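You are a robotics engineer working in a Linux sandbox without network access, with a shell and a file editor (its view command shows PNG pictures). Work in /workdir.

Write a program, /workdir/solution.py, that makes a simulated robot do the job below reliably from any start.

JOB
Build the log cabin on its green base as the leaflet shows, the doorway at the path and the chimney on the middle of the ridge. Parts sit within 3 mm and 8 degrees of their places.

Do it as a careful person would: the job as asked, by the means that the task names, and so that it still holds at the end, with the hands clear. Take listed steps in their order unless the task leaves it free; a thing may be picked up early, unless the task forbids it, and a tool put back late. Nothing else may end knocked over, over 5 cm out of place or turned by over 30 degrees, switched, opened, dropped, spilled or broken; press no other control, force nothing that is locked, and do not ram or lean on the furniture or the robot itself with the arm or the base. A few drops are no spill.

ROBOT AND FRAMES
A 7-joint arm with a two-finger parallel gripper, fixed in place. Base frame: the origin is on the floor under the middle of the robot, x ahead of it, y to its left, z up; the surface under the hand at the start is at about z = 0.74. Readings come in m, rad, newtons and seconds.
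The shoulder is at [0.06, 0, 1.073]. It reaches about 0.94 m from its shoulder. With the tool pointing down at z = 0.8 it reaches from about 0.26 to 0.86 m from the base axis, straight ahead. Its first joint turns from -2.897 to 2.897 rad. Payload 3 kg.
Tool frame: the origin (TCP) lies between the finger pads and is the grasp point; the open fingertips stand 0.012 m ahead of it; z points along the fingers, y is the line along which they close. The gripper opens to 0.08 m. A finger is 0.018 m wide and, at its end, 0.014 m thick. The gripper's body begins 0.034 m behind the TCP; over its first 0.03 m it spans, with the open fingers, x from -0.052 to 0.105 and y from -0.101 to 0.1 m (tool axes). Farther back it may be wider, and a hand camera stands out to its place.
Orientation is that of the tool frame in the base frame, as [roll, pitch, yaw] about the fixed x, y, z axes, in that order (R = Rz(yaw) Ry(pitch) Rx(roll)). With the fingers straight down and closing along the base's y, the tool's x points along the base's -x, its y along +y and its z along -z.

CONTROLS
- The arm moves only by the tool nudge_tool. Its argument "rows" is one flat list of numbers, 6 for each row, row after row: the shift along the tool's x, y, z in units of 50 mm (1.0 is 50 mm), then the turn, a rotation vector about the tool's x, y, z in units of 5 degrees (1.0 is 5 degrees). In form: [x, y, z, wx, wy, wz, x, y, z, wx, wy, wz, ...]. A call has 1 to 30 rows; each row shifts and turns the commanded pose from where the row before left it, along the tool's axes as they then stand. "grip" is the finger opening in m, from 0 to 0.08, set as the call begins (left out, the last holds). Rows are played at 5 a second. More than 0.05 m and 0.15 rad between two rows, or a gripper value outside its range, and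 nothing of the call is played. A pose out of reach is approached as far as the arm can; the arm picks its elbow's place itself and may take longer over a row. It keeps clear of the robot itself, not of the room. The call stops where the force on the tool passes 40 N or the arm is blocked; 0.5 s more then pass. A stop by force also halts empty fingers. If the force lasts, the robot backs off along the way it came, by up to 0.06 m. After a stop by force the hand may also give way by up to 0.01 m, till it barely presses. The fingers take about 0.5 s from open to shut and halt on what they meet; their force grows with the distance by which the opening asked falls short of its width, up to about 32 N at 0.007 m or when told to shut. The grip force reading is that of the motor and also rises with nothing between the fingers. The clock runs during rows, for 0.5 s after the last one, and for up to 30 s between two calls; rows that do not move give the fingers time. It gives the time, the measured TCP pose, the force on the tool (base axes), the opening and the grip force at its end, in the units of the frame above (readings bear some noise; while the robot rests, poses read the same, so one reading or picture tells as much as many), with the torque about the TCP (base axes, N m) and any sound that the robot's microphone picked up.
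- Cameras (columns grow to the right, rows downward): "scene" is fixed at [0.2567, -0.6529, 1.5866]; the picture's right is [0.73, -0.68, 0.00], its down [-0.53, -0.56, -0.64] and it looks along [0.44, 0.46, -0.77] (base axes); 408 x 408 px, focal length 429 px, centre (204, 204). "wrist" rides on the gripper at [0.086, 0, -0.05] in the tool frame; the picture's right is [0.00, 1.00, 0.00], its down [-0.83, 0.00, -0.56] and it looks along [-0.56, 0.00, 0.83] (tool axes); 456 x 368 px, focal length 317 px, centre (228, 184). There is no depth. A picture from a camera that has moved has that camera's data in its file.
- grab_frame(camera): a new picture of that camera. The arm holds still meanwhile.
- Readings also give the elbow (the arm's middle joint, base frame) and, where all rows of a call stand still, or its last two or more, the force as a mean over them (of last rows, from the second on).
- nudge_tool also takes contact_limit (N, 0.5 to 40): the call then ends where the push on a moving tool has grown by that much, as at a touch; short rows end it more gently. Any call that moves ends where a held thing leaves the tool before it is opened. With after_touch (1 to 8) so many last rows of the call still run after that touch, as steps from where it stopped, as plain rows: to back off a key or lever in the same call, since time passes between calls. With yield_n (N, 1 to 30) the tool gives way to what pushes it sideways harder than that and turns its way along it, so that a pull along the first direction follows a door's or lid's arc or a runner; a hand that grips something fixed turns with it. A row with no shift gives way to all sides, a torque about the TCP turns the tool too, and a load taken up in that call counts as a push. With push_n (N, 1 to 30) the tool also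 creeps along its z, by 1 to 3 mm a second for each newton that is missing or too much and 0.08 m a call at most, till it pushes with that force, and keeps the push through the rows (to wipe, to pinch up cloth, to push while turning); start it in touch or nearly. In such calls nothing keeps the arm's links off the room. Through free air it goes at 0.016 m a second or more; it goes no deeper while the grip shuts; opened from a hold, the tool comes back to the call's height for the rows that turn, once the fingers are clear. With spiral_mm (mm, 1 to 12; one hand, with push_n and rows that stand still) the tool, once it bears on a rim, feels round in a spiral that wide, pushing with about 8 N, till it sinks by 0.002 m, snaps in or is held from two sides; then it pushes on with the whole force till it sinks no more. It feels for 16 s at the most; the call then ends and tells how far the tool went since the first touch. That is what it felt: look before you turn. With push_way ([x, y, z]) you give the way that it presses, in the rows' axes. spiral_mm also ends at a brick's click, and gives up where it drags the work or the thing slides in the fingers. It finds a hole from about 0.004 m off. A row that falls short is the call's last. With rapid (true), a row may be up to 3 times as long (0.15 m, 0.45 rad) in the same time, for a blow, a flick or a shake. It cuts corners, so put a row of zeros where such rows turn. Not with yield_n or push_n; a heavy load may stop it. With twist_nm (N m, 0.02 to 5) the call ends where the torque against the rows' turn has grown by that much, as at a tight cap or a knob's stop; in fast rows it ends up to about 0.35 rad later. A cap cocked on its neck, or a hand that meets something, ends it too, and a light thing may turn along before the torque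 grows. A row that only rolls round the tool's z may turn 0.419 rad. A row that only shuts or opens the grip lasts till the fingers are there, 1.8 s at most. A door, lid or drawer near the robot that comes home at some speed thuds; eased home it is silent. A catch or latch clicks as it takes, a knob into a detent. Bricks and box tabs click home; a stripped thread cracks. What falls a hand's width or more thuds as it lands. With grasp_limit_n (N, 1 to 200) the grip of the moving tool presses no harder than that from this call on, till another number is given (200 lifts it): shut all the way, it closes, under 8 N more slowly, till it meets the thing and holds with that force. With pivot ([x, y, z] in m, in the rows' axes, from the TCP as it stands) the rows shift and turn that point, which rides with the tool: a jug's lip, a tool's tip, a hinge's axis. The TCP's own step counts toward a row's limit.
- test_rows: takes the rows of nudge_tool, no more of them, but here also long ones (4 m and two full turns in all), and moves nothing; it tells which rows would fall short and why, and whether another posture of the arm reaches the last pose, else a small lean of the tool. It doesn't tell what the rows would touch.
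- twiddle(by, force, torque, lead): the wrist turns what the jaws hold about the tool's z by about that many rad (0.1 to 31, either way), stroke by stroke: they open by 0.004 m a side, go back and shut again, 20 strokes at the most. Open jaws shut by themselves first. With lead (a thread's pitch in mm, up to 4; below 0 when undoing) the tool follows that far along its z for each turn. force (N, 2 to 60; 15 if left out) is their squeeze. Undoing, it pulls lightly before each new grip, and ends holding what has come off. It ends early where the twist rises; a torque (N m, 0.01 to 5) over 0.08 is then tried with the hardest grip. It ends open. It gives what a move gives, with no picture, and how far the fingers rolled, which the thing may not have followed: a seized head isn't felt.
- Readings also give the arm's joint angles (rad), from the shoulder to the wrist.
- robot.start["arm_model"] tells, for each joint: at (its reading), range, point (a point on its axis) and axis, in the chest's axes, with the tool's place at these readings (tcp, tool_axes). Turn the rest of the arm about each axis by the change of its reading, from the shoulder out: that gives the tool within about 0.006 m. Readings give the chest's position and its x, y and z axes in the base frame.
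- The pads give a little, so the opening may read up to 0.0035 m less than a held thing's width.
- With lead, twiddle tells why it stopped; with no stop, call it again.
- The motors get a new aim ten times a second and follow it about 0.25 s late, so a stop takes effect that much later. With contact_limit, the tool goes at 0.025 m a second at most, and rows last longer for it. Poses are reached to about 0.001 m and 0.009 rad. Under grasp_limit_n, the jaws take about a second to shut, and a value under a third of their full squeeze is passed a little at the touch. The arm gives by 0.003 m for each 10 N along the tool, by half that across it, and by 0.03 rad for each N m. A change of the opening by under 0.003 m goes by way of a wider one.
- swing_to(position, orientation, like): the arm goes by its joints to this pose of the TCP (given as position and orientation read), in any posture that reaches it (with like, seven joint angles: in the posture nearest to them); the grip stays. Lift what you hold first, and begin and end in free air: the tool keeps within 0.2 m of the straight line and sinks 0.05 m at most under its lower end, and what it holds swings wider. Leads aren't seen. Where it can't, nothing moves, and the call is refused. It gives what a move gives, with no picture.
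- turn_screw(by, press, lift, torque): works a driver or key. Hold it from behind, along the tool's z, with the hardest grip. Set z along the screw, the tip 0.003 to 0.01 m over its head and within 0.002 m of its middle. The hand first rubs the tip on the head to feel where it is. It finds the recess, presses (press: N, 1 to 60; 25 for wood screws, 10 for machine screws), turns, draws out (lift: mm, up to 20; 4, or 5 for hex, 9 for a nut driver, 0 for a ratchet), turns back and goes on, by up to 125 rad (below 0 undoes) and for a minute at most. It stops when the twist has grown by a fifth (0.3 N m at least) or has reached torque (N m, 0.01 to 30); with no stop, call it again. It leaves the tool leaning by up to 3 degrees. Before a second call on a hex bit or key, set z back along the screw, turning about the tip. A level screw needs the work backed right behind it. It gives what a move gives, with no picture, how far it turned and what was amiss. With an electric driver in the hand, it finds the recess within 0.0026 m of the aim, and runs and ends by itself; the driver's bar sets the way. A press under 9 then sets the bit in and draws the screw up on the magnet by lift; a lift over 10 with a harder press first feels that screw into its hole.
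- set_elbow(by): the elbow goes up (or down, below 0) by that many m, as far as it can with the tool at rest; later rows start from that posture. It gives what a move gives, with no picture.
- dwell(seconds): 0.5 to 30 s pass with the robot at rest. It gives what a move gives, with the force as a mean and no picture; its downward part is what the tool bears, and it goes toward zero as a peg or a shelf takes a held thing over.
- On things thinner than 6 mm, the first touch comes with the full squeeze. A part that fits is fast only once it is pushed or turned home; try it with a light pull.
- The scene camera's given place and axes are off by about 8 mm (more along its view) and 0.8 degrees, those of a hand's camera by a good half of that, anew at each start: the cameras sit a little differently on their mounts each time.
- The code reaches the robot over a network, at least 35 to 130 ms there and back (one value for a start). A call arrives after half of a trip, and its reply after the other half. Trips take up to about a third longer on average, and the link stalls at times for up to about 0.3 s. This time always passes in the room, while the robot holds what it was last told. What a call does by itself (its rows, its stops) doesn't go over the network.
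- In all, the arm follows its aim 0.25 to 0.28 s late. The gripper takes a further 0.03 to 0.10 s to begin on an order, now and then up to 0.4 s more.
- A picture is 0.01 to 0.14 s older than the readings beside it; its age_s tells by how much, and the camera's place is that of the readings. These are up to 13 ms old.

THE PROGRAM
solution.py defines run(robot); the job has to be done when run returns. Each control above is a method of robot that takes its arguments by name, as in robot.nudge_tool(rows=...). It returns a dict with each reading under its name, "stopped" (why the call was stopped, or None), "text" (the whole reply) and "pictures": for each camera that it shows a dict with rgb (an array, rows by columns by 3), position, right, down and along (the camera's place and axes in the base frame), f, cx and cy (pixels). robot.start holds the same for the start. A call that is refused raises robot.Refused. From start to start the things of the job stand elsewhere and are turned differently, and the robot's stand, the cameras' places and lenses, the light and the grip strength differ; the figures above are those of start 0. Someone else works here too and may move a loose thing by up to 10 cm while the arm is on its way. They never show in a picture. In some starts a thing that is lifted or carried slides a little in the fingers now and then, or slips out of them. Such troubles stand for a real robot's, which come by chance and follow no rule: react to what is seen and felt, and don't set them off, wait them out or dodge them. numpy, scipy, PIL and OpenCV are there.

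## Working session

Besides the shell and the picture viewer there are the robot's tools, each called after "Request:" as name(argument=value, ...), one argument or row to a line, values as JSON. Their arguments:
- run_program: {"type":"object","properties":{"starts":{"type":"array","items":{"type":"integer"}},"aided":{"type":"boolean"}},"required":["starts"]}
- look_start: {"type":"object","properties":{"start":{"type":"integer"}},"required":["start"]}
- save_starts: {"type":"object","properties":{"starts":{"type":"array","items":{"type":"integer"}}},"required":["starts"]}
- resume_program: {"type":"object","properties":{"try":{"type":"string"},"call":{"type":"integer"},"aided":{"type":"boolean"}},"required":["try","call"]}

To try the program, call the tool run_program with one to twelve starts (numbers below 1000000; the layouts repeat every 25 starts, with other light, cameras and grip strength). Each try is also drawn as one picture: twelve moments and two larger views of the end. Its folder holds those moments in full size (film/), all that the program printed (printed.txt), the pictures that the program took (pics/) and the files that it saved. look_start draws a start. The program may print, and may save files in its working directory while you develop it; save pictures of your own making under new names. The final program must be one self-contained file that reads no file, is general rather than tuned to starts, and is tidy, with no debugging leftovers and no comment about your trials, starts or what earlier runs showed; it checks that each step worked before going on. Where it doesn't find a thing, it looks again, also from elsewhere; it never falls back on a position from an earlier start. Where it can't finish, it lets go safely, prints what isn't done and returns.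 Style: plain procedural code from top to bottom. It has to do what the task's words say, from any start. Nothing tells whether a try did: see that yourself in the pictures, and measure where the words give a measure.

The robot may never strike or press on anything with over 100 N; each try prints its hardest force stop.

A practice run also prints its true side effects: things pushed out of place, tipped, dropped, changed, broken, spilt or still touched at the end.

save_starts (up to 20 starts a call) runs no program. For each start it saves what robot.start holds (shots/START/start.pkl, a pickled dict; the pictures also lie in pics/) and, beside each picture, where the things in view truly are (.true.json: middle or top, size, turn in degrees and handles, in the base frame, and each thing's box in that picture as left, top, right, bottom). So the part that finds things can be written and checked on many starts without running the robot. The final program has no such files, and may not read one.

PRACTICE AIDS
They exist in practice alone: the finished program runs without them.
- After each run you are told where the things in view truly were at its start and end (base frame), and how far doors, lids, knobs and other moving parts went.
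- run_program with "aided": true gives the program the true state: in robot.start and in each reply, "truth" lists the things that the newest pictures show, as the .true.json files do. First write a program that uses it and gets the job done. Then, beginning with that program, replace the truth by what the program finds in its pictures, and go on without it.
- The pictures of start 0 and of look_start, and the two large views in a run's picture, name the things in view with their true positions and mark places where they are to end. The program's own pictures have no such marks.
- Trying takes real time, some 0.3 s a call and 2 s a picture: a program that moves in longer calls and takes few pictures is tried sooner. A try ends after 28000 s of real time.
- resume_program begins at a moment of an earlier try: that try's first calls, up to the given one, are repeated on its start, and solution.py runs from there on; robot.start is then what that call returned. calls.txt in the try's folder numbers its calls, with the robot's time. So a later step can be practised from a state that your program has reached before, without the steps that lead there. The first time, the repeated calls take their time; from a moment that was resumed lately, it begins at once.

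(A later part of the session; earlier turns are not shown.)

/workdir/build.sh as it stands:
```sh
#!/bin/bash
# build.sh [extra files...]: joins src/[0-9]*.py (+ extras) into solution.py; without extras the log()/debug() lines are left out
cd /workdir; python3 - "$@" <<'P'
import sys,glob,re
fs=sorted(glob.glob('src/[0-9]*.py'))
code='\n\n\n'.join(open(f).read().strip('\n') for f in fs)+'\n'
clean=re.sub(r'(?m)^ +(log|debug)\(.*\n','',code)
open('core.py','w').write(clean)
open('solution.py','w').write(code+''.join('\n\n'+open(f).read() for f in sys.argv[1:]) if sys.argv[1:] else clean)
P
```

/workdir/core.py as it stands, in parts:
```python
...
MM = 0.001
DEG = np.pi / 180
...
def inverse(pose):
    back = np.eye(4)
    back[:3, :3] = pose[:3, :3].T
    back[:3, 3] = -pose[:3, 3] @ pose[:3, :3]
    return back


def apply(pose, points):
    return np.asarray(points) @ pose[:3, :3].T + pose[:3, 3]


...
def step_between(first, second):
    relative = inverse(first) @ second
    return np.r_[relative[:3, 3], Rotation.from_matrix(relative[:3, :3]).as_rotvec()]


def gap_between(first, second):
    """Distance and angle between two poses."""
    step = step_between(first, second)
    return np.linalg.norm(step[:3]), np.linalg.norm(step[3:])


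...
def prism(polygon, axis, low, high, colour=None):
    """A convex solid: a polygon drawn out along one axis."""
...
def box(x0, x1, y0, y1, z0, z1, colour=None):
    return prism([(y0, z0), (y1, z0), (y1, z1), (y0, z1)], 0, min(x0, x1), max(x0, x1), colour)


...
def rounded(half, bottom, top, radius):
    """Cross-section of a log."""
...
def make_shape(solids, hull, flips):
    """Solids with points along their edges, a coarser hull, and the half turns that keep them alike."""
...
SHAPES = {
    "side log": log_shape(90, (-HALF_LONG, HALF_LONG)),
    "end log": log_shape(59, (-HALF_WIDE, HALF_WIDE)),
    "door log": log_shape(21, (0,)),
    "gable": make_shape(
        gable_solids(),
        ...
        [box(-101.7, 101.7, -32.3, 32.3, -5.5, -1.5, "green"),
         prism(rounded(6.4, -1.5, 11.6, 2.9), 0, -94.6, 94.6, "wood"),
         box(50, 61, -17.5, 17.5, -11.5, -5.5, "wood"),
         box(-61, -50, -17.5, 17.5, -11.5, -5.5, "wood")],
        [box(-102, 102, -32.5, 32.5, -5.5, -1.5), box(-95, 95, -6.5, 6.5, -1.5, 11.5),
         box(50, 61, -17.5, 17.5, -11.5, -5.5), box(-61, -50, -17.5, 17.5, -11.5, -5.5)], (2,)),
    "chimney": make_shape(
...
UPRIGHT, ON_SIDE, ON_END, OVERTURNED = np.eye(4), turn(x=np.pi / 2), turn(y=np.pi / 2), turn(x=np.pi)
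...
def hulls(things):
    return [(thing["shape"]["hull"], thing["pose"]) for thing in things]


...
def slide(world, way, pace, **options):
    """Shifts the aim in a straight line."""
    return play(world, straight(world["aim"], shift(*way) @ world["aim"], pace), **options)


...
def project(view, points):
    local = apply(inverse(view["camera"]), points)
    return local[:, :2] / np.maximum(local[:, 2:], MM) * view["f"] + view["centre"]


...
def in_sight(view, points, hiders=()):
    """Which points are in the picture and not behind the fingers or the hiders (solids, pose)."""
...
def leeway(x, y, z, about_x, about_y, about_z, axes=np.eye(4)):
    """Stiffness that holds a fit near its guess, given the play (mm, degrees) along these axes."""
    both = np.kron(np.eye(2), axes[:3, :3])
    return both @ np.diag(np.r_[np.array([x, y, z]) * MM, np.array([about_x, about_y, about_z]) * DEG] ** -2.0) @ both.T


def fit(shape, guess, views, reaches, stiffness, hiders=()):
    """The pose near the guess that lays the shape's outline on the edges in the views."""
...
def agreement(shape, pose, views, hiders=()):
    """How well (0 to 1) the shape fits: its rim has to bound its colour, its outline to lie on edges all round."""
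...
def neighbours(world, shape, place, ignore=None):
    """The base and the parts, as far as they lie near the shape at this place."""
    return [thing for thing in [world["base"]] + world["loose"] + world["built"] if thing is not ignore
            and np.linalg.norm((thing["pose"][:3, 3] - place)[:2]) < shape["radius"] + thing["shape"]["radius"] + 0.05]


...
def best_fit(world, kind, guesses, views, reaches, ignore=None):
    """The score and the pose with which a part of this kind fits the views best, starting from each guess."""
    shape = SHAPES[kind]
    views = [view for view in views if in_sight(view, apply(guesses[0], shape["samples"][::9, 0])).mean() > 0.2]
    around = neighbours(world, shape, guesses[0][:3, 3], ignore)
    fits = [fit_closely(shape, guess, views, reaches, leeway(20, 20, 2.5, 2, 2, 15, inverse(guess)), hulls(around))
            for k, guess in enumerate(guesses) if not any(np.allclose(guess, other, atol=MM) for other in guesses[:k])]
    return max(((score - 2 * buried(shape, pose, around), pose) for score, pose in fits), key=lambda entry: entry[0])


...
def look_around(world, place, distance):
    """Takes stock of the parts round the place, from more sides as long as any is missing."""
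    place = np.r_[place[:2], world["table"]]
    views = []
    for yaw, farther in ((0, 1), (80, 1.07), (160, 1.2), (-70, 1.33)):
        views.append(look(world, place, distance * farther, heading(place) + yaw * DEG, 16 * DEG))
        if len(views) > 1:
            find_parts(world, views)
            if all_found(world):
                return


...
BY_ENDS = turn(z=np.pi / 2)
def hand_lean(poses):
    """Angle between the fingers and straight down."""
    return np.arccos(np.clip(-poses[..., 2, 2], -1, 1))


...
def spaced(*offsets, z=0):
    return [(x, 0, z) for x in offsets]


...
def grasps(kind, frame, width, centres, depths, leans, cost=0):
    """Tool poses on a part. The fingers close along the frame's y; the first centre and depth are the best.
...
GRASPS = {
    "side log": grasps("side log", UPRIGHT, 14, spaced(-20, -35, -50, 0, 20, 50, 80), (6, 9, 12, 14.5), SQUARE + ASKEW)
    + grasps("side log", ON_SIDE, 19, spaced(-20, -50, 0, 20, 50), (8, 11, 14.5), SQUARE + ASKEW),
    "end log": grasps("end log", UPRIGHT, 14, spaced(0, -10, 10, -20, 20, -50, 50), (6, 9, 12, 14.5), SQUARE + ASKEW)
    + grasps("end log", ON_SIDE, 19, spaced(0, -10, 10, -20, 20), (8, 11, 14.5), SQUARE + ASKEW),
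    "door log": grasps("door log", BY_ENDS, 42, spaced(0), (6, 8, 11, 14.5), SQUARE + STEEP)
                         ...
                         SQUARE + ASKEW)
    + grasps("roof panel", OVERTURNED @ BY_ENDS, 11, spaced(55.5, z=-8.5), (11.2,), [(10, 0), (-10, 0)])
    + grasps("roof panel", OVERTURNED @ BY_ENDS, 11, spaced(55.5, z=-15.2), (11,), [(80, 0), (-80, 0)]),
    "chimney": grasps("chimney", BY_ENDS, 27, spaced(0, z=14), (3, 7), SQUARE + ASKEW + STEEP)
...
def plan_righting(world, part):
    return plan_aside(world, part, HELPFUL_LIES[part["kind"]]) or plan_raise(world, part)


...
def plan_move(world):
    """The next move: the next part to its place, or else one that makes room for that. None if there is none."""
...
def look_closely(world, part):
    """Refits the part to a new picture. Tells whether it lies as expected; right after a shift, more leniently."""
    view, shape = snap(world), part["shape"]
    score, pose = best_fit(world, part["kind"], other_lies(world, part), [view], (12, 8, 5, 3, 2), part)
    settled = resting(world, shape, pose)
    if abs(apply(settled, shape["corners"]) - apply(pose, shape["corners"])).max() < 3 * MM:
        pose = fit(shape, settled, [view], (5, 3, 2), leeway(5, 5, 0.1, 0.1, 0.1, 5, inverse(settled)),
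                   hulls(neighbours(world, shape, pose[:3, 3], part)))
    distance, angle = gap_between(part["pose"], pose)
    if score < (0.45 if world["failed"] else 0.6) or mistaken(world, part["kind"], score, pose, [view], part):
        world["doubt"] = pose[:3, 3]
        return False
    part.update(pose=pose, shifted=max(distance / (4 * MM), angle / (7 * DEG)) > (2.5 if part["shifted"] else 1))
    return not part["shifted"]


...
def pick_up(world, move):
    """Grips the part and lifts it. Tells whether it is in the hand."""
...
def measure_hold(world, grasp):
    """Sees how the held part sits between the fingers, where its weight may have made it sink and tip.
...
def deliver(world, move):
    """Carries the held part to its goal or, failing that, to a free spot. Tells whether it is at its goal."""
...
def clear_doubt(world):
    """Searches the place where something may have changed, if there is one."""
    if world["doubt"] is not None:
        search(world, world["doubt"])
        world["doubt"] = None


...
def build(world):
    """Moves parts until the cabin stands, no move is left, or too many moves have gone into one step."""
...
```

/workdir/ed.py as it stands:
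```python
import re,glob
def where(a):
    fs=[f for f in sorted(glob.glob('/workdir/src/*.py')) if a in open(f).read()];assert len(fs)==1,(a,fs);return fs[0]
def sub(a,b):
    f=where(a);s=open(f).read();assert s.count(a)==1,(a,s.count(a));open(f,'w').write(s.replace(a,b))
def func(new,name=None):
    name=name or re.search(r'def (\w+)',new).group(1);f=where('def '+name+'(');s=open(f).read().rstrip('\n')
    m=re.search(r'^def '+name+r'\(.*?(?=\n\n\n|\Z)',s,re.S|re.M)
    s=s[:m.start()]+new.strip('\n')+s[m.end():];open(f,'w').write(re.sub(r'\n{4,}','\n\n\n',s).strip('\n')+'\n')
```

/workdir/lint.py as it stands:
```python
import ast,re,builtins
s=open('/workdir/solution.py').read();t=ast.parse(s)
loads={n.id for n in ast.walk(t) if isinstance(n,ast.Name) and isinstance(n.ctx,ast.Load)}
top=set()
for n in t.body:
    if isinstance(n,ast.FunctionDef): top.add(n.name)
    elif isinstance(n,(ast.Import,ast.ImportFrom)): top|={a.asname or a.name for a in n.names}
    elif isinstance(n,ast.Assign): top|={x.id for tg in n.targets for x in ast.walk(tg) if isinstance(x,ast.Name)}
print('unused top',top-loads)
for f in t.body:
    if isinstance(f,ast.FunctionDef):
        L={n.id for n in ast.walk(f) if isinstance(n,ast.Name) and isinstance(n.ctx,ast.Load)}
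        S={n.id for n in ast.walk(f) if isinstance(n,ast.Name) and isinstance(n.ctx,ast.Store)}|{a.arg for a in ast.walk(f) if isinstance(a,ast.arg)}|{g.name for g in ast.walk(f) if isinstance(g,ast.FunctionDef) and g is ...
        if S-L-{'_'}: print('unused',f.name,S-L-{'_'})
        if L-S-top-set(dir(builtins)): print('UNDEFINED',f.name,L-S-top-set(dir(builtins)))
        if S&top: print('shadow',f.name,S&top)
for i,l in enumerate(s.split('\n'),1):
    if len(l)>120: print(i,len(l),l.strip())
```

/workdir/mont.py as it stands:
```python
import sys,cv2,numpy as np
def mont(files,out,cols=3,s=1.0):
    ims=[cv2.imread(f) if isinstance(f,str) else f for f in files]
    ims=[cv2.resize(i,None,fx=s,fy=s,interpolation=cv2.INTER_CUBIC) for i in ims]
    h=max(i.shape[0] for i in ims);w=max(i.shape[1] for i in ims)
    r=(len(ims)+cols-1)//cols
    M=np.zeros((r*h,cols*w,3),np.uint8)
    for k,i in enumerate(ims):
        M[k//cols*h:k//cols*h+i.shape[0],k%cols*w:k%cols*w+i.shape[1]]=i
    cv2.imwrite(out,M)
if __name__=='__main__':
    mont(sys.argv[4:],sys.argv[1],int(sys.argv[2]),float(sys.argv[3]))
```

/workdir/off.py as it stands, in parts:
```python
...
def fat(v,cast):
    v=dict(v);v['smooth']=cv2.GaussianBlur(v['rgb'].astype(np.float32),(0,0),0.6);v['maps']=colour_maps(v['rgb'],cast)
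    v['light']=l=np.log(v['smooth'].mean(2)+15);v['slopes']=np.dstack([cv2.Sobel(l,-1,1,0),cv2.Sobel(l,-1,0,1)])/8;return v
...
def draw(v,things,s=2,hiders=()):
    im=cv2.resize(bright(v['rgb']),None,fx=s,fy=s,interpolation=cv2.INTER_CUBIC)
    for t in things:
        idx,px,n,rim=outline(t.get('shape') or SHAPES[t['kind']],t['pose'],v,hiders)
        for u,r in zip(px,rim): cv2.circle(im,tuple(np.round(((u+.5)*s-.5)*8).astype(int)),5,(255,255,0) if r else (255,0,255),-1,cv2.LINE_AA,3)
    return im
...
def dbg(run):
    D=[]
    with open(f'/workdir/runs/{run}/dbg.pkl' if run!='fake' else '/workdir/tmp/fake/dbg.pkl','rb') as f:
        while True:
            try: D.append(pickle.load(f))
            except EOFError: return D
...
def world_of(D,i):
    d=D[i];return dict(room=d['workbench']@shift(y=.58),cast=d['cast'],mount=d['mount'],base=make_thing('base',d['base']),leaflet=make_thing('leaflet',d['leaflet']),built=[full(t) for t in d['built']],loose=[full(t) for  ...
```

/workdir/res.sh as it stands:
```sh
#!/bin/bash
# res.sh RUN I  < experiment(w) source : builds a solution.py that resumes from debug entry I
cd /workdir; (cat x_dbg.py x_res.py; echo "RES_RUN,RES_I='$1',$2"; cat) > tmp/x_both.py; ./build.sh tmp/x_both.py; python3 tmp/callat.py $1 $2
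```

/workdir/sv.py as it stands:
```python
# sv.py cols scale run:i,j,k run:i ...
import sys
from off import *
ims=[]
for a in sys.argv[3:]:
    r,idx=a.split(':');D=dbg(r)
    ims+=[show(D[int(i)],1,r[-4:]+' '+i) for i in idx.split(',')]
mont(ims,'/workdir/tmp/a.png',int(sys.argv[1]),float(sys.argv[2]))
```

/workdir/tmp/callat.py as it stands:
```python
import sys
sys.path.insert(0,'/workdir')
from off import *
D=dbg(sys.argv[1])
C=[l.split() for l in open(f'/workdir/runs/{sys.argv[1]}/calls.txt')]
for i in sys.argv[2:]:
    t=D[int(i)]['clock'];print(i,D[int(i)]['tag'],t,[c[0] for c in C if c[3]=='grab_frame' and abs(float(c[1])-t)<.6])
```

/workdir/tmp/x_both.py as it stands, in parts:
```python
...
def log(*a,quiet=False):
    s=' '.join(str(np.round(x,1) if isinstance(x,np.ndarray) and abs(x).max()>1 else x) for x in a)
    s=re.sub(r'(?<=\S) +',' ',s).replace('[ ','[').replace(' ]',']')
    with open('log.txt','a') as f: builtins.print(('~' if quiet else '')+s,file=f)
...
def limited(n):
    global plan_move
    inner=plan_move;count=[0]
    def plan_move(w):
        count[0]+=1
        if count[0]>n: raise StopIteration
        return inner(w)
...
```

View /workdir/tmp/a.png

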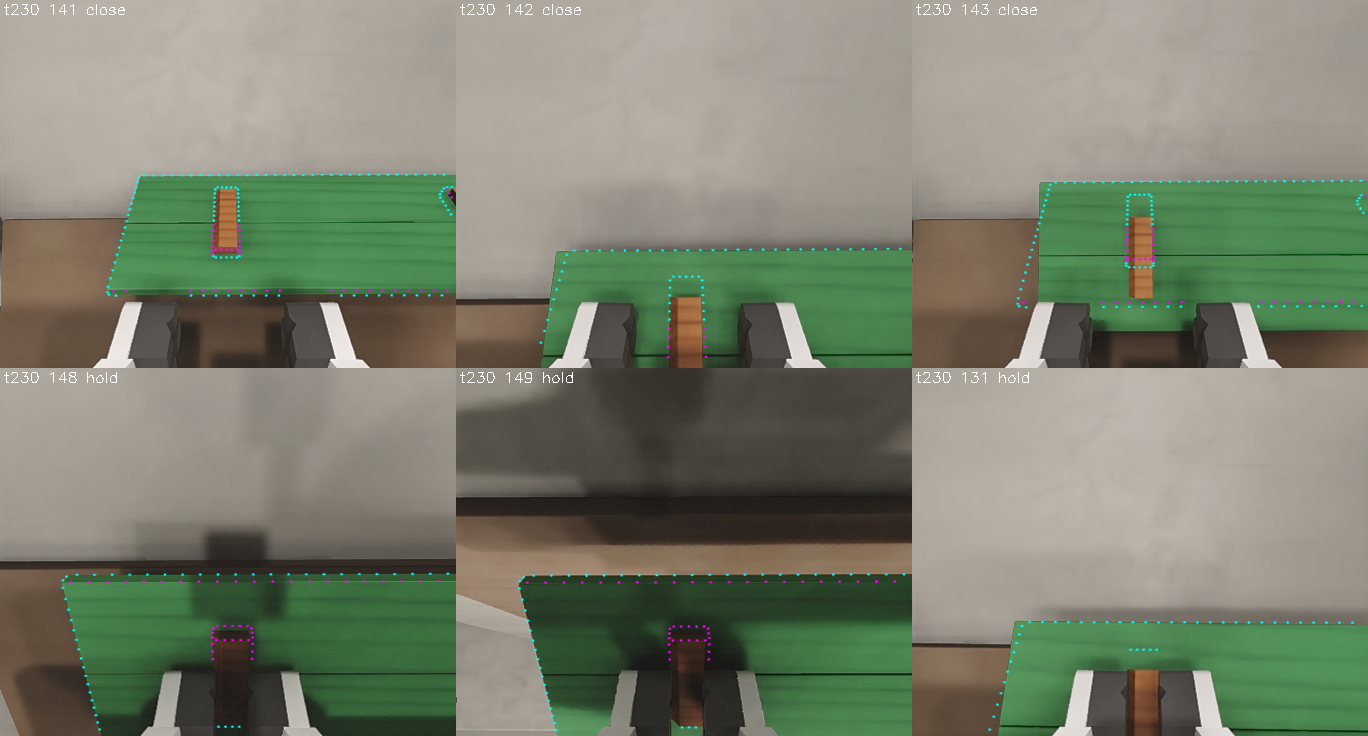

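```bash
cd /workdir && python3 - <<'E'
from off import *
D=dbg('054_start230');w=world_of(D,141);p=[p for p in w['loose'] if p['kind']=='roof panel'][0];p['doubted']=False
G=GRASPS['roof panel'][:-2]
for z,d,pi in ((-15.2,11,80),(-16,11,80),(-16.8,7,80),(-16.1,7,80),(-16.4,5,80),(-15.9,7,85),(-15.6,7,90),(-16.5,7,75),(-16.7,7,70)):
    g=grasps("roof panel", OVERTURNED @ BY_ENDS, 11, spaced(55.5, z=z), (d,), [(pi, 0), (-pi, 0)])
    GRASPS['roof panel']=G+g;m=g and plan_righting(w,p)
    print(z,d,pi,len(g),m and (hand_lean(m['start']@m['grasp']['pose'])/DEG,hand_lean(m['goal']@m['grasp']['pose'])/DEG),g and (apply(g[0]['pose'],[(.009,0,.012),(-.009,0,.012)])/MM)[:,1:].ravel())
print([(i,D[i]['tag']) for i in (111,112,113)])
E
```

```text
-15.2 11 80 2 (np.float64(36.98851395564496), np.float64(30.000000000000053)) [  2.55 -23.89  -0.58  -6.16]
-16 11 80 2 (np.float64(36.98851395564496), np.float64(30.000000000000053)) [  2.55 -24.69  -0.58  -6.96]
-16.8 7 80 2 (np.float64(36.98851395564496), np.float64(30.000000000000053)) [  6.49 -24.8    3.36  -7.07]
-16.1 7 80 2 (np.float64(36.98851395564496), np.float64(30.000000000000053)) [  6.49 -24.1    3.36  -6.37]
-16.4 5 80 0 [] []
-15.9 7 85 2 (np.float64(41.988512748648965), np.float64(25.000000000000046)) [  5.77 -24.43   4.2   -6.5 ]
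-15.6 7 90 0 [] []
-16.5 7 75 2 (np.float64(31.98851547987199), np.float64(35.00000000000001)) [  7.16 -23.9    2.5   -6.51]
-16.7 7 70 2 (np.float64(26.98851750066222), np.float64(40.00000000000004)) [  7.78 -23.45   1.62  -6.53]
[(111, 'search'), (112, 'search'), (113, 'close')]
```

```bash
cd /workdir && ./res.sh 054_start230 112 <<'E'
def experiment(w):
    G=GRASPS['roof panel'][:-2]
    w['doubt']=np.array([.49,-.374,.76])
    V=[(-16.8,7,80),(-16.4,7,85),(-16,11,80),(-16.1,7,80)]*3
    for n in range(24):
        if not V: break
        z,d,pi=V[0]
        GRASPS['roof panel']=G+grasps("roof panel", OVERTURNED @ BY_ENDS, 11, spaced(55.5, z=z), (d,), [(pi, 0), (-pi, 0)])
        clear_doubt(w);w['failed']=[];m=plan_move(w)
        if m is None or 'path' in m or m['final']: log('XX stop');break
        if m['goal'][2,2]<0:
            log('XX prop again');pick_up(w,m) and deliver(w,m);continue
        ok=pick_up(w,m)
        if ok:
            h=w['hold'];slide(w,(0,0,.04),.02);sc=measure_hold(w,m['grasp'])[1]
            log('XX',V[0],'held',w['reading']['gripper_width'],round(sc,2),step_between(h,w['hold'])/U)
            m['goal']=m['start'];deliver(w,m)
        else: log('XX',V[0],'failed')
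        V.pop(0)
E
```

```text
112 search 1050.0 ['573']
```

Request:
resume_program(
  try="054_start230",
  call=573,
)

```text
start 230: the program ran to its end; ended at 1604 s after 323 calls; force stops 0; side effects: none; picture: runs/055_start230/film.png
truly, at the start (base frame, m): cabin base middle [0.624, -0.041, 0.757], turned -89.0 degrees; side wall log middle [0.425, 0.302, 0.754], turned 40.0 degrees; side wall log middle [0.553, 0.263, 0.759], turned -90.0 degrees; side wall log middle [0.598, 0.263, 0.759], turned -90.0 degrees; side wall log middle [0.63, 0.273, 0.759], turned 86.0 degrees; side wall log middle [0.688, 0.263, 0.759], turned -90.0 degrees; side wall log middle [0.733, 0.263, 0.759], turned -90.0 degrees; door log middle [0.417, 0.17, 0.75], turned -50.0 degrees; end wall log middle [0.507, -0.229, 0.759], turned -90.0 degrees; door log middle [0.572, 0.134, 0.759], turned 34.0 degrees; end wall log middle [0.552, -0.229, 0.759], turned -90.0 degrees; door log middle [0.636, 0.082, 0.755], turned 124.0 degrees; end wall log middle [0.604, -0.245, 0.759], turned 94.0 degrees; door log middle [0.728, 0.117, 0.759], turned -139.0 degrees; end wall log middle [0.642, -0.229, 0.759], turned -90.0 degrees; cabin gable middle [0.687, -0.229, 0.77], turned -90.0 degrees
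truly, at the end (base frame, m): cabin base middle [0.624, -0.041, 0.757], turned -89.0 degrees; side wall log middle [0.639, -0.081, 0.803], turned -180.0 degrees; side wall log middle [0.639, -0.082, 0.822], turned -179.0 degrees; side wall log middle [0.639, -0.08, 0.783], turned -179.0 degrees; end wall log middle [0.568, -0.042, 0.812], turned -89.0 degrees; cabin gable middle [0.568, -0.043, 0.843], turned -90.0 degrees; roof panel middle [0.49, -0.374, 0.762], turned 90.0 degrees; chimney middle [0.485, -0.515, 0.755], turned 24.0 degrees; roof parts board middle [0.62, -0.325, 0.744], turned -90.0 degrees; short rough log middle [0.472, -0.75, 0.877], turned -92.0 degrees; long rough log middle [0.518, -0.77, 0.877], turned -91.0 degrees; long notched log middle [0.672, -0.749, 0.885], turned -91.0 degrees; long notched log middle [0.707, -0.75, 0.885], turned -91.0 degrees; longest rough log middle [0.605, -0.8, 0.877], turned -89.0 degrees; long notched log middle [0.742, -0.75, 0.885], turned -90.0 degrees; log tray middle [0.725, -0.77, 0.887], turned -90.0 degrees
```

```bash
cd /workdir && grep 'XX\|blocked\|DROP\|hold\|Error' runs/055_start230/log.txt | cut -c1-130
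```

```text
   4 hold [-0.1 -0.2 3. -0.1 -0.1 -0.] 0.75
XX (-16.8, 7, 80) held 0.0099 0.75 [-0.1 -0.2 3. -0.1 -0.1 -0.]
   5 hold [-0. -0.1 -0. -0.4 -0. -0.] 0.83
   6 hold [0.1 -0.2 -0.1 -0.4 -0. -0.] 0.84
~   DROPPED 1093.2 [507.4 -429.4 818.3] 0.0188
   blocked [0.1 -0.8 -11.8 -0.2 -0. -0.2] [0.5, 0.2, 0.1] stopped in row 5: the force on the tool 
XX (-16.4, 7, 85) failed
   17 hold [-0. -0.2 1.9 0.4 0.1 0.] 0.7
XX (-16, 11, 80) held 0.0095 0.7 [-0. -0.2 1.9 0.4 0.1 0.]
   18 hold [0.3 1.2 2. -0.7 0.1 0.] 0.72
   19 hold [-0. 0.8 0.1 0.2 0.1 0.] 0.78
~   DROPPED 1180.1 [507. -427. 824.7] 0.0187
   24 hold [-0.2 -1.3 3.3 0.3 -0.1 -0.] 0.78
XX (-16.1, 7, 80) held 0.0098 0.78 [-0.2 -1.3 3.3 0.3 -0.1 -0.]
   25 hold [-0.1 0.1 0. 0.1 -0.1 -0.] 0.86
   26 hold [-0.2 0.9 0.2 0.2 -0. 0.] 0.81
~   DROPPED 1218.5 [506.8 -425.3 818.1] 0.0188
   32 hold [-0. 0.4 1.9 -0.1 0. 0.] 0.88
XX (-16.8, 7, 80) held 0.0095 0.88 [-0. 0.4 1.9 -0.1 0. 0.]
   33 hold [-0. -0. -0. -0.1 -0. 0.] 0.89
   34 hold [-0.2 0.4 0.1 0.1 -0. 0.] 0.87
~   DROPPED 1271.7 [508.6 -424.2 821.4] 0.0186
   39 hold [0.1 -0.6 2. -0.2 0.1 0.] 0.86
XX (-16.4, 7, 85) held 0.0099 0.86 [0.1 -0.6 2. -0.2 0.1 0.]
   40 hold [0. 0. -0. -0.2 0. 0.] 0.88
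   41 hold [-0.3 0.8 0.1 0.2 -0.1 0.] 0.86
~   DROPPED 1313.5 [510. -424. 816.6] 0.0188
   blocked [0.6 -0.6 -49.1 -0.2 -0.2 0.2] [0.1, -0.1, -0.3] 
XX (-16, 11, 80) failed
XX prop again
   51 hold [0.2 -0.4 0.4 -1.5 -0. -0.2] 0.88
   52 hold [-0.3 0. 0.6 -0.5 -0. -0.1] 0.89
~   DROPPED 1375.2 [448.8 -430.6 818.4] 0.0181
   57 hold [-0.1 0.2 1.9 0.3 -0.2 -0.] 0.74
XX (-16.1, 7, 80) held 0.0094 0.74 [-0.1 0.2 1.9 0.3 -0.2 -0.]
   58 hold [0. 0.2 0. -0.1 -0.1 -0.] 0.82
   59 hold [-0. -0.4 -0.1 -0. -0.1 -0.] 0.86
~   DROPPED 1422.0 [511.3 -430.5 819.6] 0.0188
   64 hold [0.1 1. 2.1 -0. -0.1 -0.] 0.8
XX (-16.8, 7, 80) held 0.0096 0.8 [0.1 1. 2.1 -0. -0.1 -0.]
   65 hold [0.1 -0. -0. -0.1 -0.1 -0.] 0.81
   66 hold [-0. 0.2 0. -0.2 0. 0.] 0.83
~   DROPPED 1464.2 [510.1 -429.8 820.4] 0.0187
   72 hold [0. -0.4 2. 0. -0. -0.] 0.84
XX (-16.4, 7, 85) held 0.0095 0.84 [0. -0.4 2. 0. -0. -0.]
   73 hold [0. -0.1 -0. -0.1 -0. -0.] 0.87
   74 hold [-0.2 0.6 0.1 0.6 -0.2 -0.] 0.86
~   DROPPED 1516.5 [515.7 -427.9 813.9] 0.0189
   blocked [-0.6 0.5 -49.2 -0.3 -0.1 -0.1] [-0.6, 0.5, 0.4] 
XX (-16, 11, 80) failed
XX prop again
   84 hold [0.1 0.1 0.6 -0.9 -0. -0.1] 0.89
   85 hold [-0.5 -0. 0.6 -0.4 -0. -0.1] 0.87
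~   DROPPED 1581.4 [448.3 -432. 818.7] 0.0182
   blocked [-0.1 1.1 -13.7 0.1 0.3 -0.1] [0.5, 0.1, 1.0] stopped in row 5: the force on the tool 
XX (-16.1, 7, 80) failed
```

```bash
cd /workdir && grep -B8 -A7 'row 5' runs/055_start230/log.txt | cut -c1-150 | grep -v 'search$\|gone' ; cat > tmp/cl.py <<'E'
import sys;sys.path.insert(0,'/workdir')
from off import *
D=dbg('055_start230')
sets=[([fat(D[j]['view'],D[j]['cast']) for j in (i-2,i-1,i)],D[i]['part']['pose']) for i in range(2,len(D)) if D[i]['tag']=='close' and D[i-1]['tag']=='search']
def shape(x0,x1,h,zc,zp,zq):
    return make_shape([box(-101.7,101.7,-32.3,32.3,zp,zq,"green"),prism(rounded(6.4,zq,11.6,2.9),0,-94.6,94.6,"wood"),box(x0,x1,-h,h,zc,zp,"wood"),box(-x1,-x0,-h,h,zc,zp,"wood")],SHAPES['roof panel']['hull'],(2,))
def score(p,full=False):
    s=shape(*p);out=[];dz=[]
    for vs,g in sets:
        q=fit(s,g,vs,(5,3,2,2),leeway(9,9,9,5,5,5));out.append(agreement(s,q,vs));dz.append(step_between(g,q)/U)
    return (np.mean(out),np.mean(dz,0)) if full else np.mean(out)
p=np.array([50,61,17.5,-11.5,-5.5,-1.5]);b=score(p);print(len(sets),score(p,1))
for st in (1,.5,.25):
  for _ in range(2):
    for k in range(6):
        for sg in (1,-1):
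            q=p.copy();q[k]+=sg*st;s=score(q)
            if s>b+.001: p,b=q,s;break
  print(p,score(p,1))
E
python3 tmp/cl.py
```

```text
~   SHORT [-0.5 0.3 -0.3 1.9 -0.3 1. -1.3] [487.9 -444. 973.5] 
   seen roof panel [489.2 -373.5 763.2] 0.73
~   SHORT [-0.4 1. -0.3 1.3 -0.2 1.5 -0.6] [514.1 -430.6 818.9] 
   9 close [1.1 1.3 2.2 -2.4 -0. 0.1] 0.73
   10 close [0. 0. 0. 0. 0. 0.] 0.0
   11 close [0.1 -0.1 0.1 0. -0. -0.] 0.74
   blocked [0.1 -0.8 -11.8 -0.2 -0. -0.2] [0.5, 0.2, 0.1] stopped in row 5: the force on the tool 
XX (-16.4, 7, 85) failed
~   SHORT [-0.4 0.3 -0.4 1.9 0.1 1.2 -0.1] [475.3 -362.7 954.] 
~   SHORT [-0.4 0.2 -0.3 2.1 -0.3 0.9 -1.2] [472.4 -388.3 974.4] 
   leaning roof panel 0.65 0.69 [-0.02 0.73 -0.69]
--
~   SHORT [-0.6 0.4 -0.3 1.8 0.1 1.3 -0.1] [437.5 -418.9 953.3] 
~   SHORT [-0.6 0.2 -0.2 2. -0.3 1. -1.2] [429.7 -444.1 973.3] 
   seen roof panel [490.4 -374. 762.7] 0.68
~   SHORT [-0.5 0.9 -0.2 1.4 -0.2 1.4 -0.6] [513.2 -427. 819.6] 
   88 close [1.4 0.8 1.8 -1.5 -0. 0.2] 0.69
   blocked [-0.1 1.1 -13.7 0.1 0.3 -0.1] [0.5, 0.1, 1.0] stopped in row 5: the force on the tool 
XX (-16.1, 7, 80) failed
14 (np.float64(0.6902716143902677), array([-0.75, -0.89, -2.13,  2.24, -0.33,  0.05]))
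[ 52.   59.   16.5 -11.5  -5.5  -1.5] (np.float64(0.8915398032371591), array([-1.  , -0.98, -2.28,  2.26, -0.08, -0.01]))
[ 52.   59.5  16.  -11.5  -5.5  -1.5] (np.float64(0.8978029072652313), array([-1.02, -0.92, -2.19,  2.2 , -0.03, -0.03]))
[ 52.    59.25  16.25 -11.5   -5.5   -1.5 ] (np.float64(0.9006709649340972), array([-1.  , -0.95, -2.23,  2.22, -0.07, -0.01]))
```

```bash
cd /workdir && cat > tmp/cl2.py <<'E'
exec(open('tmp/cl.py').read().split('p=np.array')[0])
for p in ([52,59.3,16.3],[51.5,59.7,16.3],[51,60,16.3],[51.5,59.5,16]):
    s=shape(*p,-11.5,-5.5,-1.5);R=[]
    for vs,g in sets:
        q=fit(s,g,vs,(5,3,2,2),leeway(9,9,9,5,5,5));c=fit(s,q,vs[2:],(8,5,3,2),leeway(20,20,2.5,2,2,15,inverse(q)));f=fit(s,q,vs[:2],(8,5,3,2),leeway(20,20,2.5,2,2,15,inverse(q)))
        R.append(np.r_[(step_between(q,c)/U)[:4],(step_between(q,f)/U)[:4],agreement(s,c,vs[2:]),agreement(s,f,vs[:2]),q[2,3]/MM])
    print(p,np.mean(R,0),np.std(R,0)[2])
s=shape(51.5,59.7,16.3,-11.5,-5.5,-1.5);vs,g=sets[0];q=fit(s,g,vs,(5,3,2,2),leeway(9,9,9,5,5,5));ims=[]
for v in vs:
    im=draw(v,[dict(shape=s,pose=q)],4);c=min((project(v,apply(q,[(x,0,-.011)]))[0] for x in(.055,-.055)),key=lambda c:abs(c-v['centre']).sum());c=(c*4).astype(int);ims.append(im[max(c[1]-200,0):c[1]+200,max(c[0]-150,0):c[0]+150])
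mont(ims,'tmp/a.png',3)
E
python3 tmp/cl2.py
```

```text
[52, 59.3, 16.3] [  0.13   0.25   0.36  -0.17  -0.07  -0.04  -0.09   0.13   0.92   0.89 763.19] 0.17710630107081876
[51.5, 59.7, 16.3] [  0.46   0.46   0.78  -0.39  -0.06  -0.04  -0.11   0.13   0.86   0.87 763.17] 0.14851303081103673
[51, 60, 16.3] [  0.85   0.76   1.34  -0.69  -0.17  -0.07  -0.17   0.17   0.8    0.81 763.16] 0.15466041501874409
[51.5, 59.5, 16] [  0.42   0.46   0.79  -0.39  -0.06  -0.04  -0.1    0.16   0.89   0.88 763.21] 0.16324049053897913
```

View /workdir/tmp/a.png

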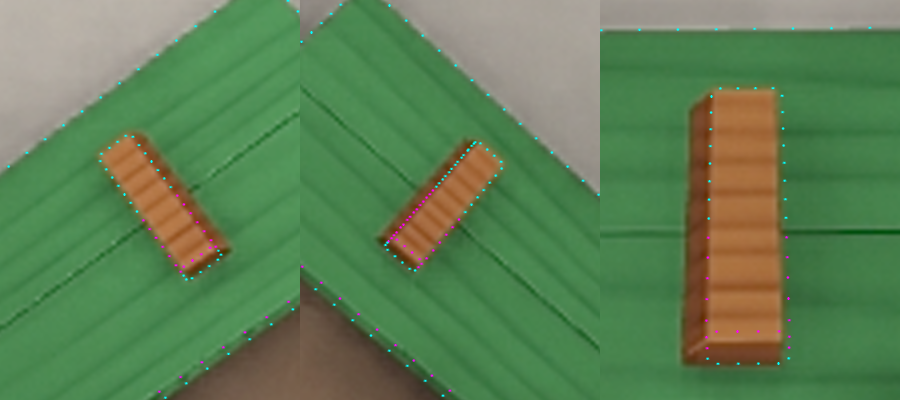

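```bash
cd /workdir && cat > tmp/cl3.py <<'E'
exec(open('tmp/cl.py').read().split('p=np.array')[0])
def shape(x0,x1,x2,h):
    return make_shape([box(-101.7,101.7,-32.3,32.3,-5.5,-1.5,"green"),prism(rounded(6.4,-1.5,11.6,2.9),0,-94.6,94.6,"wood")]+[prism([(s*x0,-5.5),(s*x2,-5.5),(s*x1,-11.5),(s*x0,-11.5)],1,-h,h,'wood') for s in(1,-1)],SHAPES['roof panel']['hull'],(2,))
for p in ([52,59,62,16.3],[52,59.3,62,16],[52,59.5,62,16.3],[51.8,59.3,62.2,16.3],[52,59,61.5,16.2],[52,59,62,16]):
    s=shape(*p);R=[]
    for vs,g in sets:
        q=fit(s,g,vs,(5,3,2,2),leeway(9,9,9,5,5,5));c=fit(s,q,vs[2:],(8,5,3,2),leeway(20,20,2.5,2,2,15,inverse(q)));f=fit(s,q,vs[:2],(8,5,3,2),leeway(20,20,2.5,2,2,15,inverse(q)))
        R.append(np.r_[(step_between(q,c)/U)[:4],(step_between(q,f)/U)[:4],agreement(s,c,vs[2:]),agreement(s,f,vs[:2]),q[2,3]/MM])
    print(p,np.mean(R,0),np.std(R,0)[2].round(2))
E
python3 tmp/cl3.py; python3 sv.py 3 0.8 055_start230:9,10,88
```

```text
[52, 59, 62, 16.3] [  0.17   0.32   0.5   -0.22  -0.1   -0.05  -0.11   0.15   0.94   0.89 763.26] 0.16
[52, 59.3, 62, 16] [  0.14   0.27   0.41  -0.19  -0.09  -0.02  -0.06   0.18   0.93   0.89 763.21] 0.18
[52, 59.5, 62, 16.3] [  0.13   0.25   0.39  -0.17  -0.1   -0.    -0.03   0.14   0.95   0.89 763.15] 0.16
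[51.8, 59.3, 62.2, 16.3] [  0.18   0.33   0.54  -0.24  -0.1   -0.06  -0.12   0.15   0.95   0.9  763.23] 0.17
[52, 59, 61.5, 16.2] [  0.19   0.34   0.52  -0.25  -0.08  -0.02  -0.11   0.2    0.89   0.89 763.22] 0.17
[52, 59, 62, 16] [  0.16   0.31   0.48  -0.22  -0.09  -0.04  -0.11   0.18   0.93   0.89 763.27] 0.17
```

View /workdir/tmp/a.png

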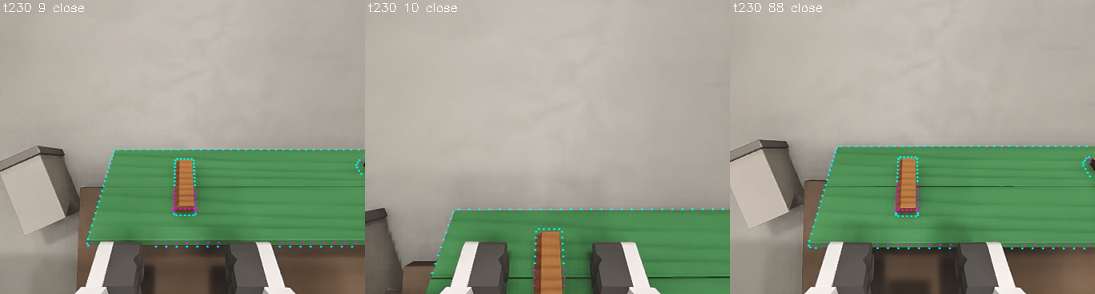

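```bash
cd /workdir && python3 - <<'E'
from ed import *
sub('''         prism(rounded(6.4, -1.5, 11.6, 2.9), 0, -94.6, 94.6, "wood"),
         box(50, 61, -17.5, 17.5, -11.5, -5.5, "wood"),
         box(-61, -50, -17.5, 17.5, -11.5, -5.5, "wood")],
''','''         prism(rounded(6.4, -1.5, 11.6, 2.9), 0, -94.6, 94.6, "wood")]
        + [prism(np.array([(52, -5.5), (62, -5.5), (59.5, -11.5), (52, -11.5)]) * (side, 1), 1, -16.3, 16.3, "wood")
           for side in (-1, 1)],
''')
sub("box(50, 61, -17.5, 17.5, -11.5, -5.5), box(-61, -50, -17.5, 17.5, -11.5, -5.5)]","box(52, 62, -16.5, 16.5, -11.5, -5.5), box(-62, -52, -16.5, 16.5, -11.5, -5.5)]")
sub("11, spaced(55.5, z=-8.5), (11.2,)","10, spaced(56.5, z=-8.5), (11.2,)")
sub("11, spaced(55.5, z=-15.2), (11,)","10, spaced(56.5, z=-16), (9,)")
sub('''    views = [view for view in views if in_sight(view, apply(guesses[0], shape["samples"][::9, 0])).mean() > 0.2]
''','''    if len(views) > 1:
        views = [view for view in views if in_sight(view, apply(guesses[0], shape["samples"][::9, 0])).mean() > 0.2]
''')
E
./res.sh 054_start230 112 <<'E'
def experiment(w):
    G=GRASPS['roof panel'][:-2]
    w['doubt']=np.array([.49,-.374,.76])
    V=[(-16.6,9,80),(-16,9,80)]*4
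    for n in range(24):
        if not V: break
        z,d,pi=V[0]
        GRASPS['roof panel']=G+grasps("roof panel", OVERTURNED @ BY_ENDS, 10, spaced(56.5, z=z), (d,), [(pi, 0), (-pi, 0)])
        clear_doubt(w);w['failed']=[];m=plan_move(w)
        if m is None or 'path' in m or m['final']: log('XX stop');break
        if m['goal'][2,2]<0:
            log('XX prop again');pick_up(w,m) and deliver(w,m);continue
        ok=pick_up(w,m)
        if ok:
            h=w['hold'];slide(w,(0,0,.04),.02);sc=measure_hold(w,m['grasp'])[1]
            log('XX',V[0],'held',w['reading']['gripper_width'],round(sc,2),step_between(h,w['hold'])/U)
            m['goal']=m['start'];deliver(w,m)
        else: log('XX',V[0],'failed')
        V.pop(0)
    limited(3);build(w)
E
```

```text
112 search 1050.0 ['573']
```

Request:
resume_program(
  try="054_start230",
  call=573,
)

```text
start 230: the program ran to its end; ended at 1535 s after 278 calls; force stops 0; side effects: none; picture: runs/056_start230/film.png
truly, at the start (base frame, m): cabin base middle [0.624, -0.041, 0.757], turned -89.0 degrees; side wall log middle [0.425, 0.302, 0.754], turned 40.0 degrees; side wall log middle [0.553, 0.263, 0.759], turned -90.0 degrees; side wall log middle [0.598, 0.263, 0.759], turned -90.0 degrees; side wall log middle [0.63, 0.273, 0.759], turned 86.0 degrees; side wall log middle [0.688, 0.263, 0.759], turned -90.0 degrees; side wall log middle [0.733, 0.263, 0.759], turned -90.0 degrees; door log middle [0.417, 0.17, 0.75], turned -50.0 degrees; end wall log middle [0.507, -0.229, 0.759], turned -90.0 degrees; door log middle [0.572, 0.134, 0.759], turned 34.0 degrees; end wall log middle [0.552, -0.229, 0.759], turned -90.0 degrees; door log middle [0.636, 0.082,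 0.755], turned 124.0 degrees; end wall log middle [0.604, -0.245, 0.759], turned 94.0 degrees; door log middle [0.728, 0.117, 0.759], turned -139.0 degrees; end wall log middle [0.642, -0.229, 0.759], turned -90.0 degrees; cabin gable middle [0.687, -0.229, 0.77], turned -90.0 degrees
truly, at the end (base frame, m): cabin base middle [0.624, -0.041, 0.757], turned -89.0 degrees; side wall log middle [0.638, -0.001, 0.803], turned 0.0 degrees; side wall log middle [0.639, -0.081, 0.803], turned -180.0 degrees; side wall log middle [0.639, -0.082, 0.822], turned -180.0 degrees; side wall log middle [0.639, -0.002, 0.822], turned 0.0 degrees; side wall log middle [0.639, -0.08, 0.783], turned -179.0 degrees; side wall log middle [0.638, -0.001, 0.783], turned -179.0 degrees; end wall log middle [0.71, -0.04, 0.793], turned -90.0 degrees; end wall log middle [0.709, -0.04, 0.774], turned -89.0 degrees; door log middle [0.567, -0.001, 0.793], turned -90.0 degrees; end wall log middle [0.71, -0.041, 0.812], turned 90.0 degrees; door log middle [0.567, -0.002, 0.774], turned 91.0 degrees; end wall log middle [0.568, -0.042, 0.812], turned -89.0 degrees; cabin gable middle [0.71, -0.042, 0.843], turned -90.0 degrees; roof panel middle [0.639, -0.009, 0.853], turned 0.0 degrees; cabin gable middle [0.568, -0.043, 0.843], turned -90.0 degrees
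```

```bash
cd /workdir && grep 'XX\|blocked\|^ *DROP\|Error' runs/056_start230/log.txt | cut -c1-130; sed -n '/^17 roof/,$p' runs/056_start230/log.txt | grep -v '^~\|search$' | sed 's/es on the row.*//' | cut -c1-170
```

```text
XX (-16.6, 9, 80) held 0.0095 0.9 [-0. 0.5 1.8 0. 0.2 0.]
XX (-16, 9, 80) held 0.0095 0.89 [-0.1 -0.1 1.7 0.3 0.2 0.1]
XX (-16.6, 9, 80) held 0.0096 0.89 [-0.1 -1.3 -0.2 1.3 0.1 0.]
XX (-16, 9, 80) held 0.0089 0.87 [-0. 1.1 2. 0.1 -0. 0.]
XX (-16.6, 9, 80) held 0.0092 0.92 [-0.3 -2.3 -0.4 1.1 -0.1 -0.]
XX (-16, 9, 80) held 0.0096 0.83 [0.11 -0.9 -0.19 0.65 -0.06 -0.03]
XX (-16.6, 9, 80) held 0.0096 0.86 [-0.3 1.2 0.2 0.6 0.1 0.]
XX (-16, 9, 80) held 0.009 0.76 [-0.2 1.4 2. 0.1 0.1 0.]
   DROPPED 1467.4 [593.3 -118.2 950.3] 0.0001
17 roof panel t 1392.8 from [496.5 -373.3 763.4] [-0. 0.7 -0.71] grasp [56.5 -8.9 -17.6] [-0. 0.98 0.17] 30 [0. -0.94 0.34] False
   58 close [0.6 1.5 2.1 -2.5 0.1 0.3] 0.95
   59 close [-0.1 -1.8 0.7 -0.1 0.8 -0.6] 0.63
   60 close [-0.2 0.6 -0.6 0. 0.1 0.1] 0.96
   aside 0.0097
   61 hold [0.2 -0.9 -0.2 0.6 0. -0.] 0.84
   62 hold [-0.1 -0.6 -1.6 1.6 -0.1 -0.] 0.72
   seat [-0.03 -0.35 -0.45 -0.03 -0.18 0.16] [0.6, -0.7, 1.0] 0.0097 
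   seen roof panel [384.6 -358.2 752.5] 0.85
17 roof panel t 1447.7 from [384.6 -358.2 752.5] [0. -0.01 1.] grasp [-28. 0. 12.] [0. 0. -1.] 33 [0. 0.51 0.86] True
   65 close [-0.5 -0.6 -0.6 0.8 0.2 0.] 0.92
   66 close [0.1 0.1 -0.1 -0. 0. 0.1] 0.93
   SHORT [-0.3 0.3 0. 2.1 0.5 1. -0.8] [594.8 -113.8 924.5] stopped in row 17: the held thing left t
   DROPPED 1467.4 [593.3 -118.2 950.3] 0.0001
   seen roof panel [518.9 -223.7 761.] 0.86
   69 check [0.8 -1.8 -0.4 0.8 0.1 -0.3] 0.9
17 roof panel t 1481.3 from [518.9 -223.7 761.] [-0. 0. 1.] grasp [-28. 0. 12.] [0. 0. -1.] 33 [0. 0.51 0.86] True
   70 close [0.1 -0.3 -0.3 0.2 0.1 0.1] 0.91
   71 close [-0.2 -0.2 0.2 0.1 -0. -0.] 0.95
   72 hold [-0.2 0.1 -0.3 -0. -0.1 0.] 0.88
   seat [0.51 -0.47 0.34 -0.01 -0.15 -0.09] [0.7, 0.1, 0.7] 0.0124 
   73 check [0.6 -1.2 1. -0.1 -0.4 -0.1] 0.86
   74 check [0.6 -1.2 0.9 -0.5 -0.3 -0.1] 0.86
```

```bash
cd /workdir && ./build.sh x_dbg.py && cat > tmp/st.py <<'E'
import sys;sys.path.insert(0,'/workdir')
from off import *
R=[]
for run in sys.argv[1:]:
    D=dbg(run)
    for i,d in enumerate(D):
        if d['tag']=='close' and d['score']>.6 and (run[:3]=='056' or d['part']['kind']!='roof panel'):
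            w=world_of(D,i);v=fat(d['view'],d['cast']);s=SHAPES[d['part']['kind']];p=d['part']['pose']
            ign=min(w['loose'],key=lambda p:gap_between(p['pose'],d['ref'])[0])
            R.append((agreement(s,p,[v],hulls(neighbours(w,s,p[:3,3],ign)))-d['score'],run[-3:],i,d['part']['kind'][:4],p[2,:3].round(1)))
print(len(R),np.percentile([r[0] for r in R],[0,1,5,50]))
for r in sorted(R,key=lambda r:r[0])[:10]: print(round(r[0],2),*r[1:],end='; ')
print()
E
python3 tmp/st.py 056_start230;python3 tmp/st.py $(ls runs | grep ^054_)
```

```text
23 [-0.23 -0.23 -0.21 -0.  ]
-0.23 230 60 roof [ 0.  -0.7 -0.7]; -0.21 230 37 roof [ 0.  -0.7 -0.7]; -0.2 230 16 roof [ 0.  -0.7 -0.7]; -0.19 230 58 roof [ 0.  -0.7 -0.7]; -0.18 230 30 roof [ 0.  -0.7 -0.7]; -0.08 230 70 roof [ 0. -0.  1.]; -0.02 230 65 roof [0. 0. 1.]; -0.02 230 10 roof [ 0.  -0.7 -0.7]; -0.01 230 17 roof [ 0.  -0.7 -0.7]; -0.01 230 38 roof [ 0.  -0.7 -0.7]; 
467 [-0.14 -0.07 -0.05 -0.  ]
-0.14 228 62 gabl [ 0. -0.  1.]; -0.09 229 41 side [ 0.1 -0.   1. ]; -0.09 229 66 gabl [-0. -0.  1.]; -0.08 229 62 gabl [-0.  0.  1.]; -0.08 231 73 gabl [-0. -0.  1.]; -0.07 230 177 chim [-0.  1.  0.]; -0.07 231 64 gabl [ 0. -0.  1.]; -0.07 233 69 gabl [ 0. -0.  1.]; -0.06 236 94 gabl [-0. -0.  1.]; -0.06 227 64 gabl [ 0. -0.  1.]; 
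```

```bash
cd /workdir && python3 - <<'E'
from ed import *
sub('''        pose = fit(shape, settled, [view], (5, 3, 2), leeway(5, 5, 0.1, 0.1, 0.1, 5, inverse(settled)),
                   hulls(neighbours(world, shape, pose[:3, 3], part)))
''','''        hiders = hulls(neighbours(world, shape, pose[:3, 3], part))
        settled = fit(shape, settled, [view], (5, 3, 2), leeway(5, 5, 0.1, 0.1, 0.1, 5, inverse(settled)), hiders)
        if agreement(shape, settled, [view], hiders) > score - 0.15:
            pose = settled
''')
sub("10, spaced(56.5, z=-16), (9,)","10, spaced(56.5, z=-16.2), (9,)")
E
./build.sh x_dbg.py; for r in runs/04[689]_* runs/051_* runs/054_*; do grep -v '^~\|search$' $r/log.txt | grep -A4 'gable t .* 0\.[3-7][0-9]*\] stroke' | grep -v '^--' | sed 's/^ *//; s/15 gable t [0-9.]* from//;s/14 gable t [0-9.]* from//; s/ grasp.*//' | cut -c1-100 | tr '\n' '|' | sed "s#^#${r:5} #; s/$/\n/"; done | cut -c1-900
```

```text
048_start177  [789.5 -183.5 760.4] [0. 0.79 0.61] stroke [20. -90. 0.] [0.33 -0.08 -0.94]|68 close [0. -0.1 -0.1 -2.7 -0.1 -0.8] 0.73|stroke [-16.1 19.9 -19.8] [0.9, 1.2, 2.7] |seen gable [780.5 -232.2 749.] 0.88| [780.5 -232.2 749.] [-0. 1. 0.01]| [484.8 -225.7 758.8] [-0.01 0.87 0.49] stroke [-27.8 0.2 20.7] [-0.21 -0.01 -0.98]|77 close [0.2 -1.3 -0.6 1. -0.1 0.4] 0.94|stroke [1.1 0. 0.2] [0.9, -0.7, 0.1] |seen gable [461.4 -225.8 763.4] 0.89| [461.4 -225.8 763.4] [0.01 -0. 1.]|
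051_start1227  [788.8 -183.3 759.7] [0.01 0.79 0.61] stroke [-23.6 2.9 15.5] [-0.21 0.03 -0.98]|FORCE 696.0 stopped in row 14: the force on the tool passed its limit at 40 N (the readings are from|SHORT [-0.1 1.1 -0.2 0.8 0.2 1.4 -1.7] [787.8 -183.4 859.6] stopped in row 14: the force on the tool|seen gable [791.2 -184.7 748.1] 0.93| [791.2 -184.7 748.1] [0. 1. -0.]| [485. -225.4 757.8] [-0. 0.88 0.48] stroke [-27.6 0.2 20.9] [-0.21 -0. -0.98]|87 close [0.1 -1.2 -0.3 0.6 -0.1 0.2] 0.92|stroke [0.17 0.28 -0.44] [0.2, -0.5, 0.5] |seen gable [459.4 -225.5 762.2] 0.89| [459.4 -225.5 762.2] [0. -0. 1.]|
054_start227  [789. -183.7 759.6] [0. 0.8 0.61] stroke [10. -100. 0.] [0. 0. -1.]|68 close [0.6 0.2 -0.4 -0.4 -0.1 -0.2] 0.81|stroke [-8.9 28.6 -21.1] [-0.6, 1.7, 4.1] |seen gable [776.5 -221.7 747.6] 0.74| [776.5 -221.7 747.6] [-0. 1. 0.] stroke [30. -30. 0.] [0. 0. -1.]| [483.3 -225.3 757.7] [0. 0.88 0.48] stroke [-27.6 -0.1 21.] [-0.21 0. -0.98]|80 close [0.4 -1.1 -0.7 2.1 -0. -0.1] 0.94|stroke [0.11 -0.47 -0.22] [0.6, -0.8, -0.3] |seen gable [477.3 -225. 755.8] 0.87| [477.3 -225. 755.8] [-0.01 0.92 0.4] stroke [-29.8 0.2 24.7] [-0.21 -0.01 -0.98]|83 close [0. -1.7 -0.3 4.5 -0.1 0.5] 0.91|stroke [0.6 -1.2 1.] [1.0, -0.1, 0.0] |seen gable [472.4 -225.4 753.] 0.83| [472.4 -225.4 753.] [-0. 0.97 0.25]| [484.2 -225.4 757.8] [0. 0.87 0.49] stroke [-27.9 -0. 20.6] [-0.21 0. -0.98]|92 close [0.4 -0.8 -0.5 1.4 -0.1 -0.1] 0.96|stroke [-2.3 1.6 -1.2] [0.2, 0.2, -0.7] |seen gable [460. -225.2 76
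```

```bash
cd /workdir && ./build.sh && python3 lint.py; ./build.sh x_dbg.py; rm -rf tmp/src_057; cp -r src tmp/src_057
```

```text
unused top {'run'}
UNDEFINED run {'refusal'}
```

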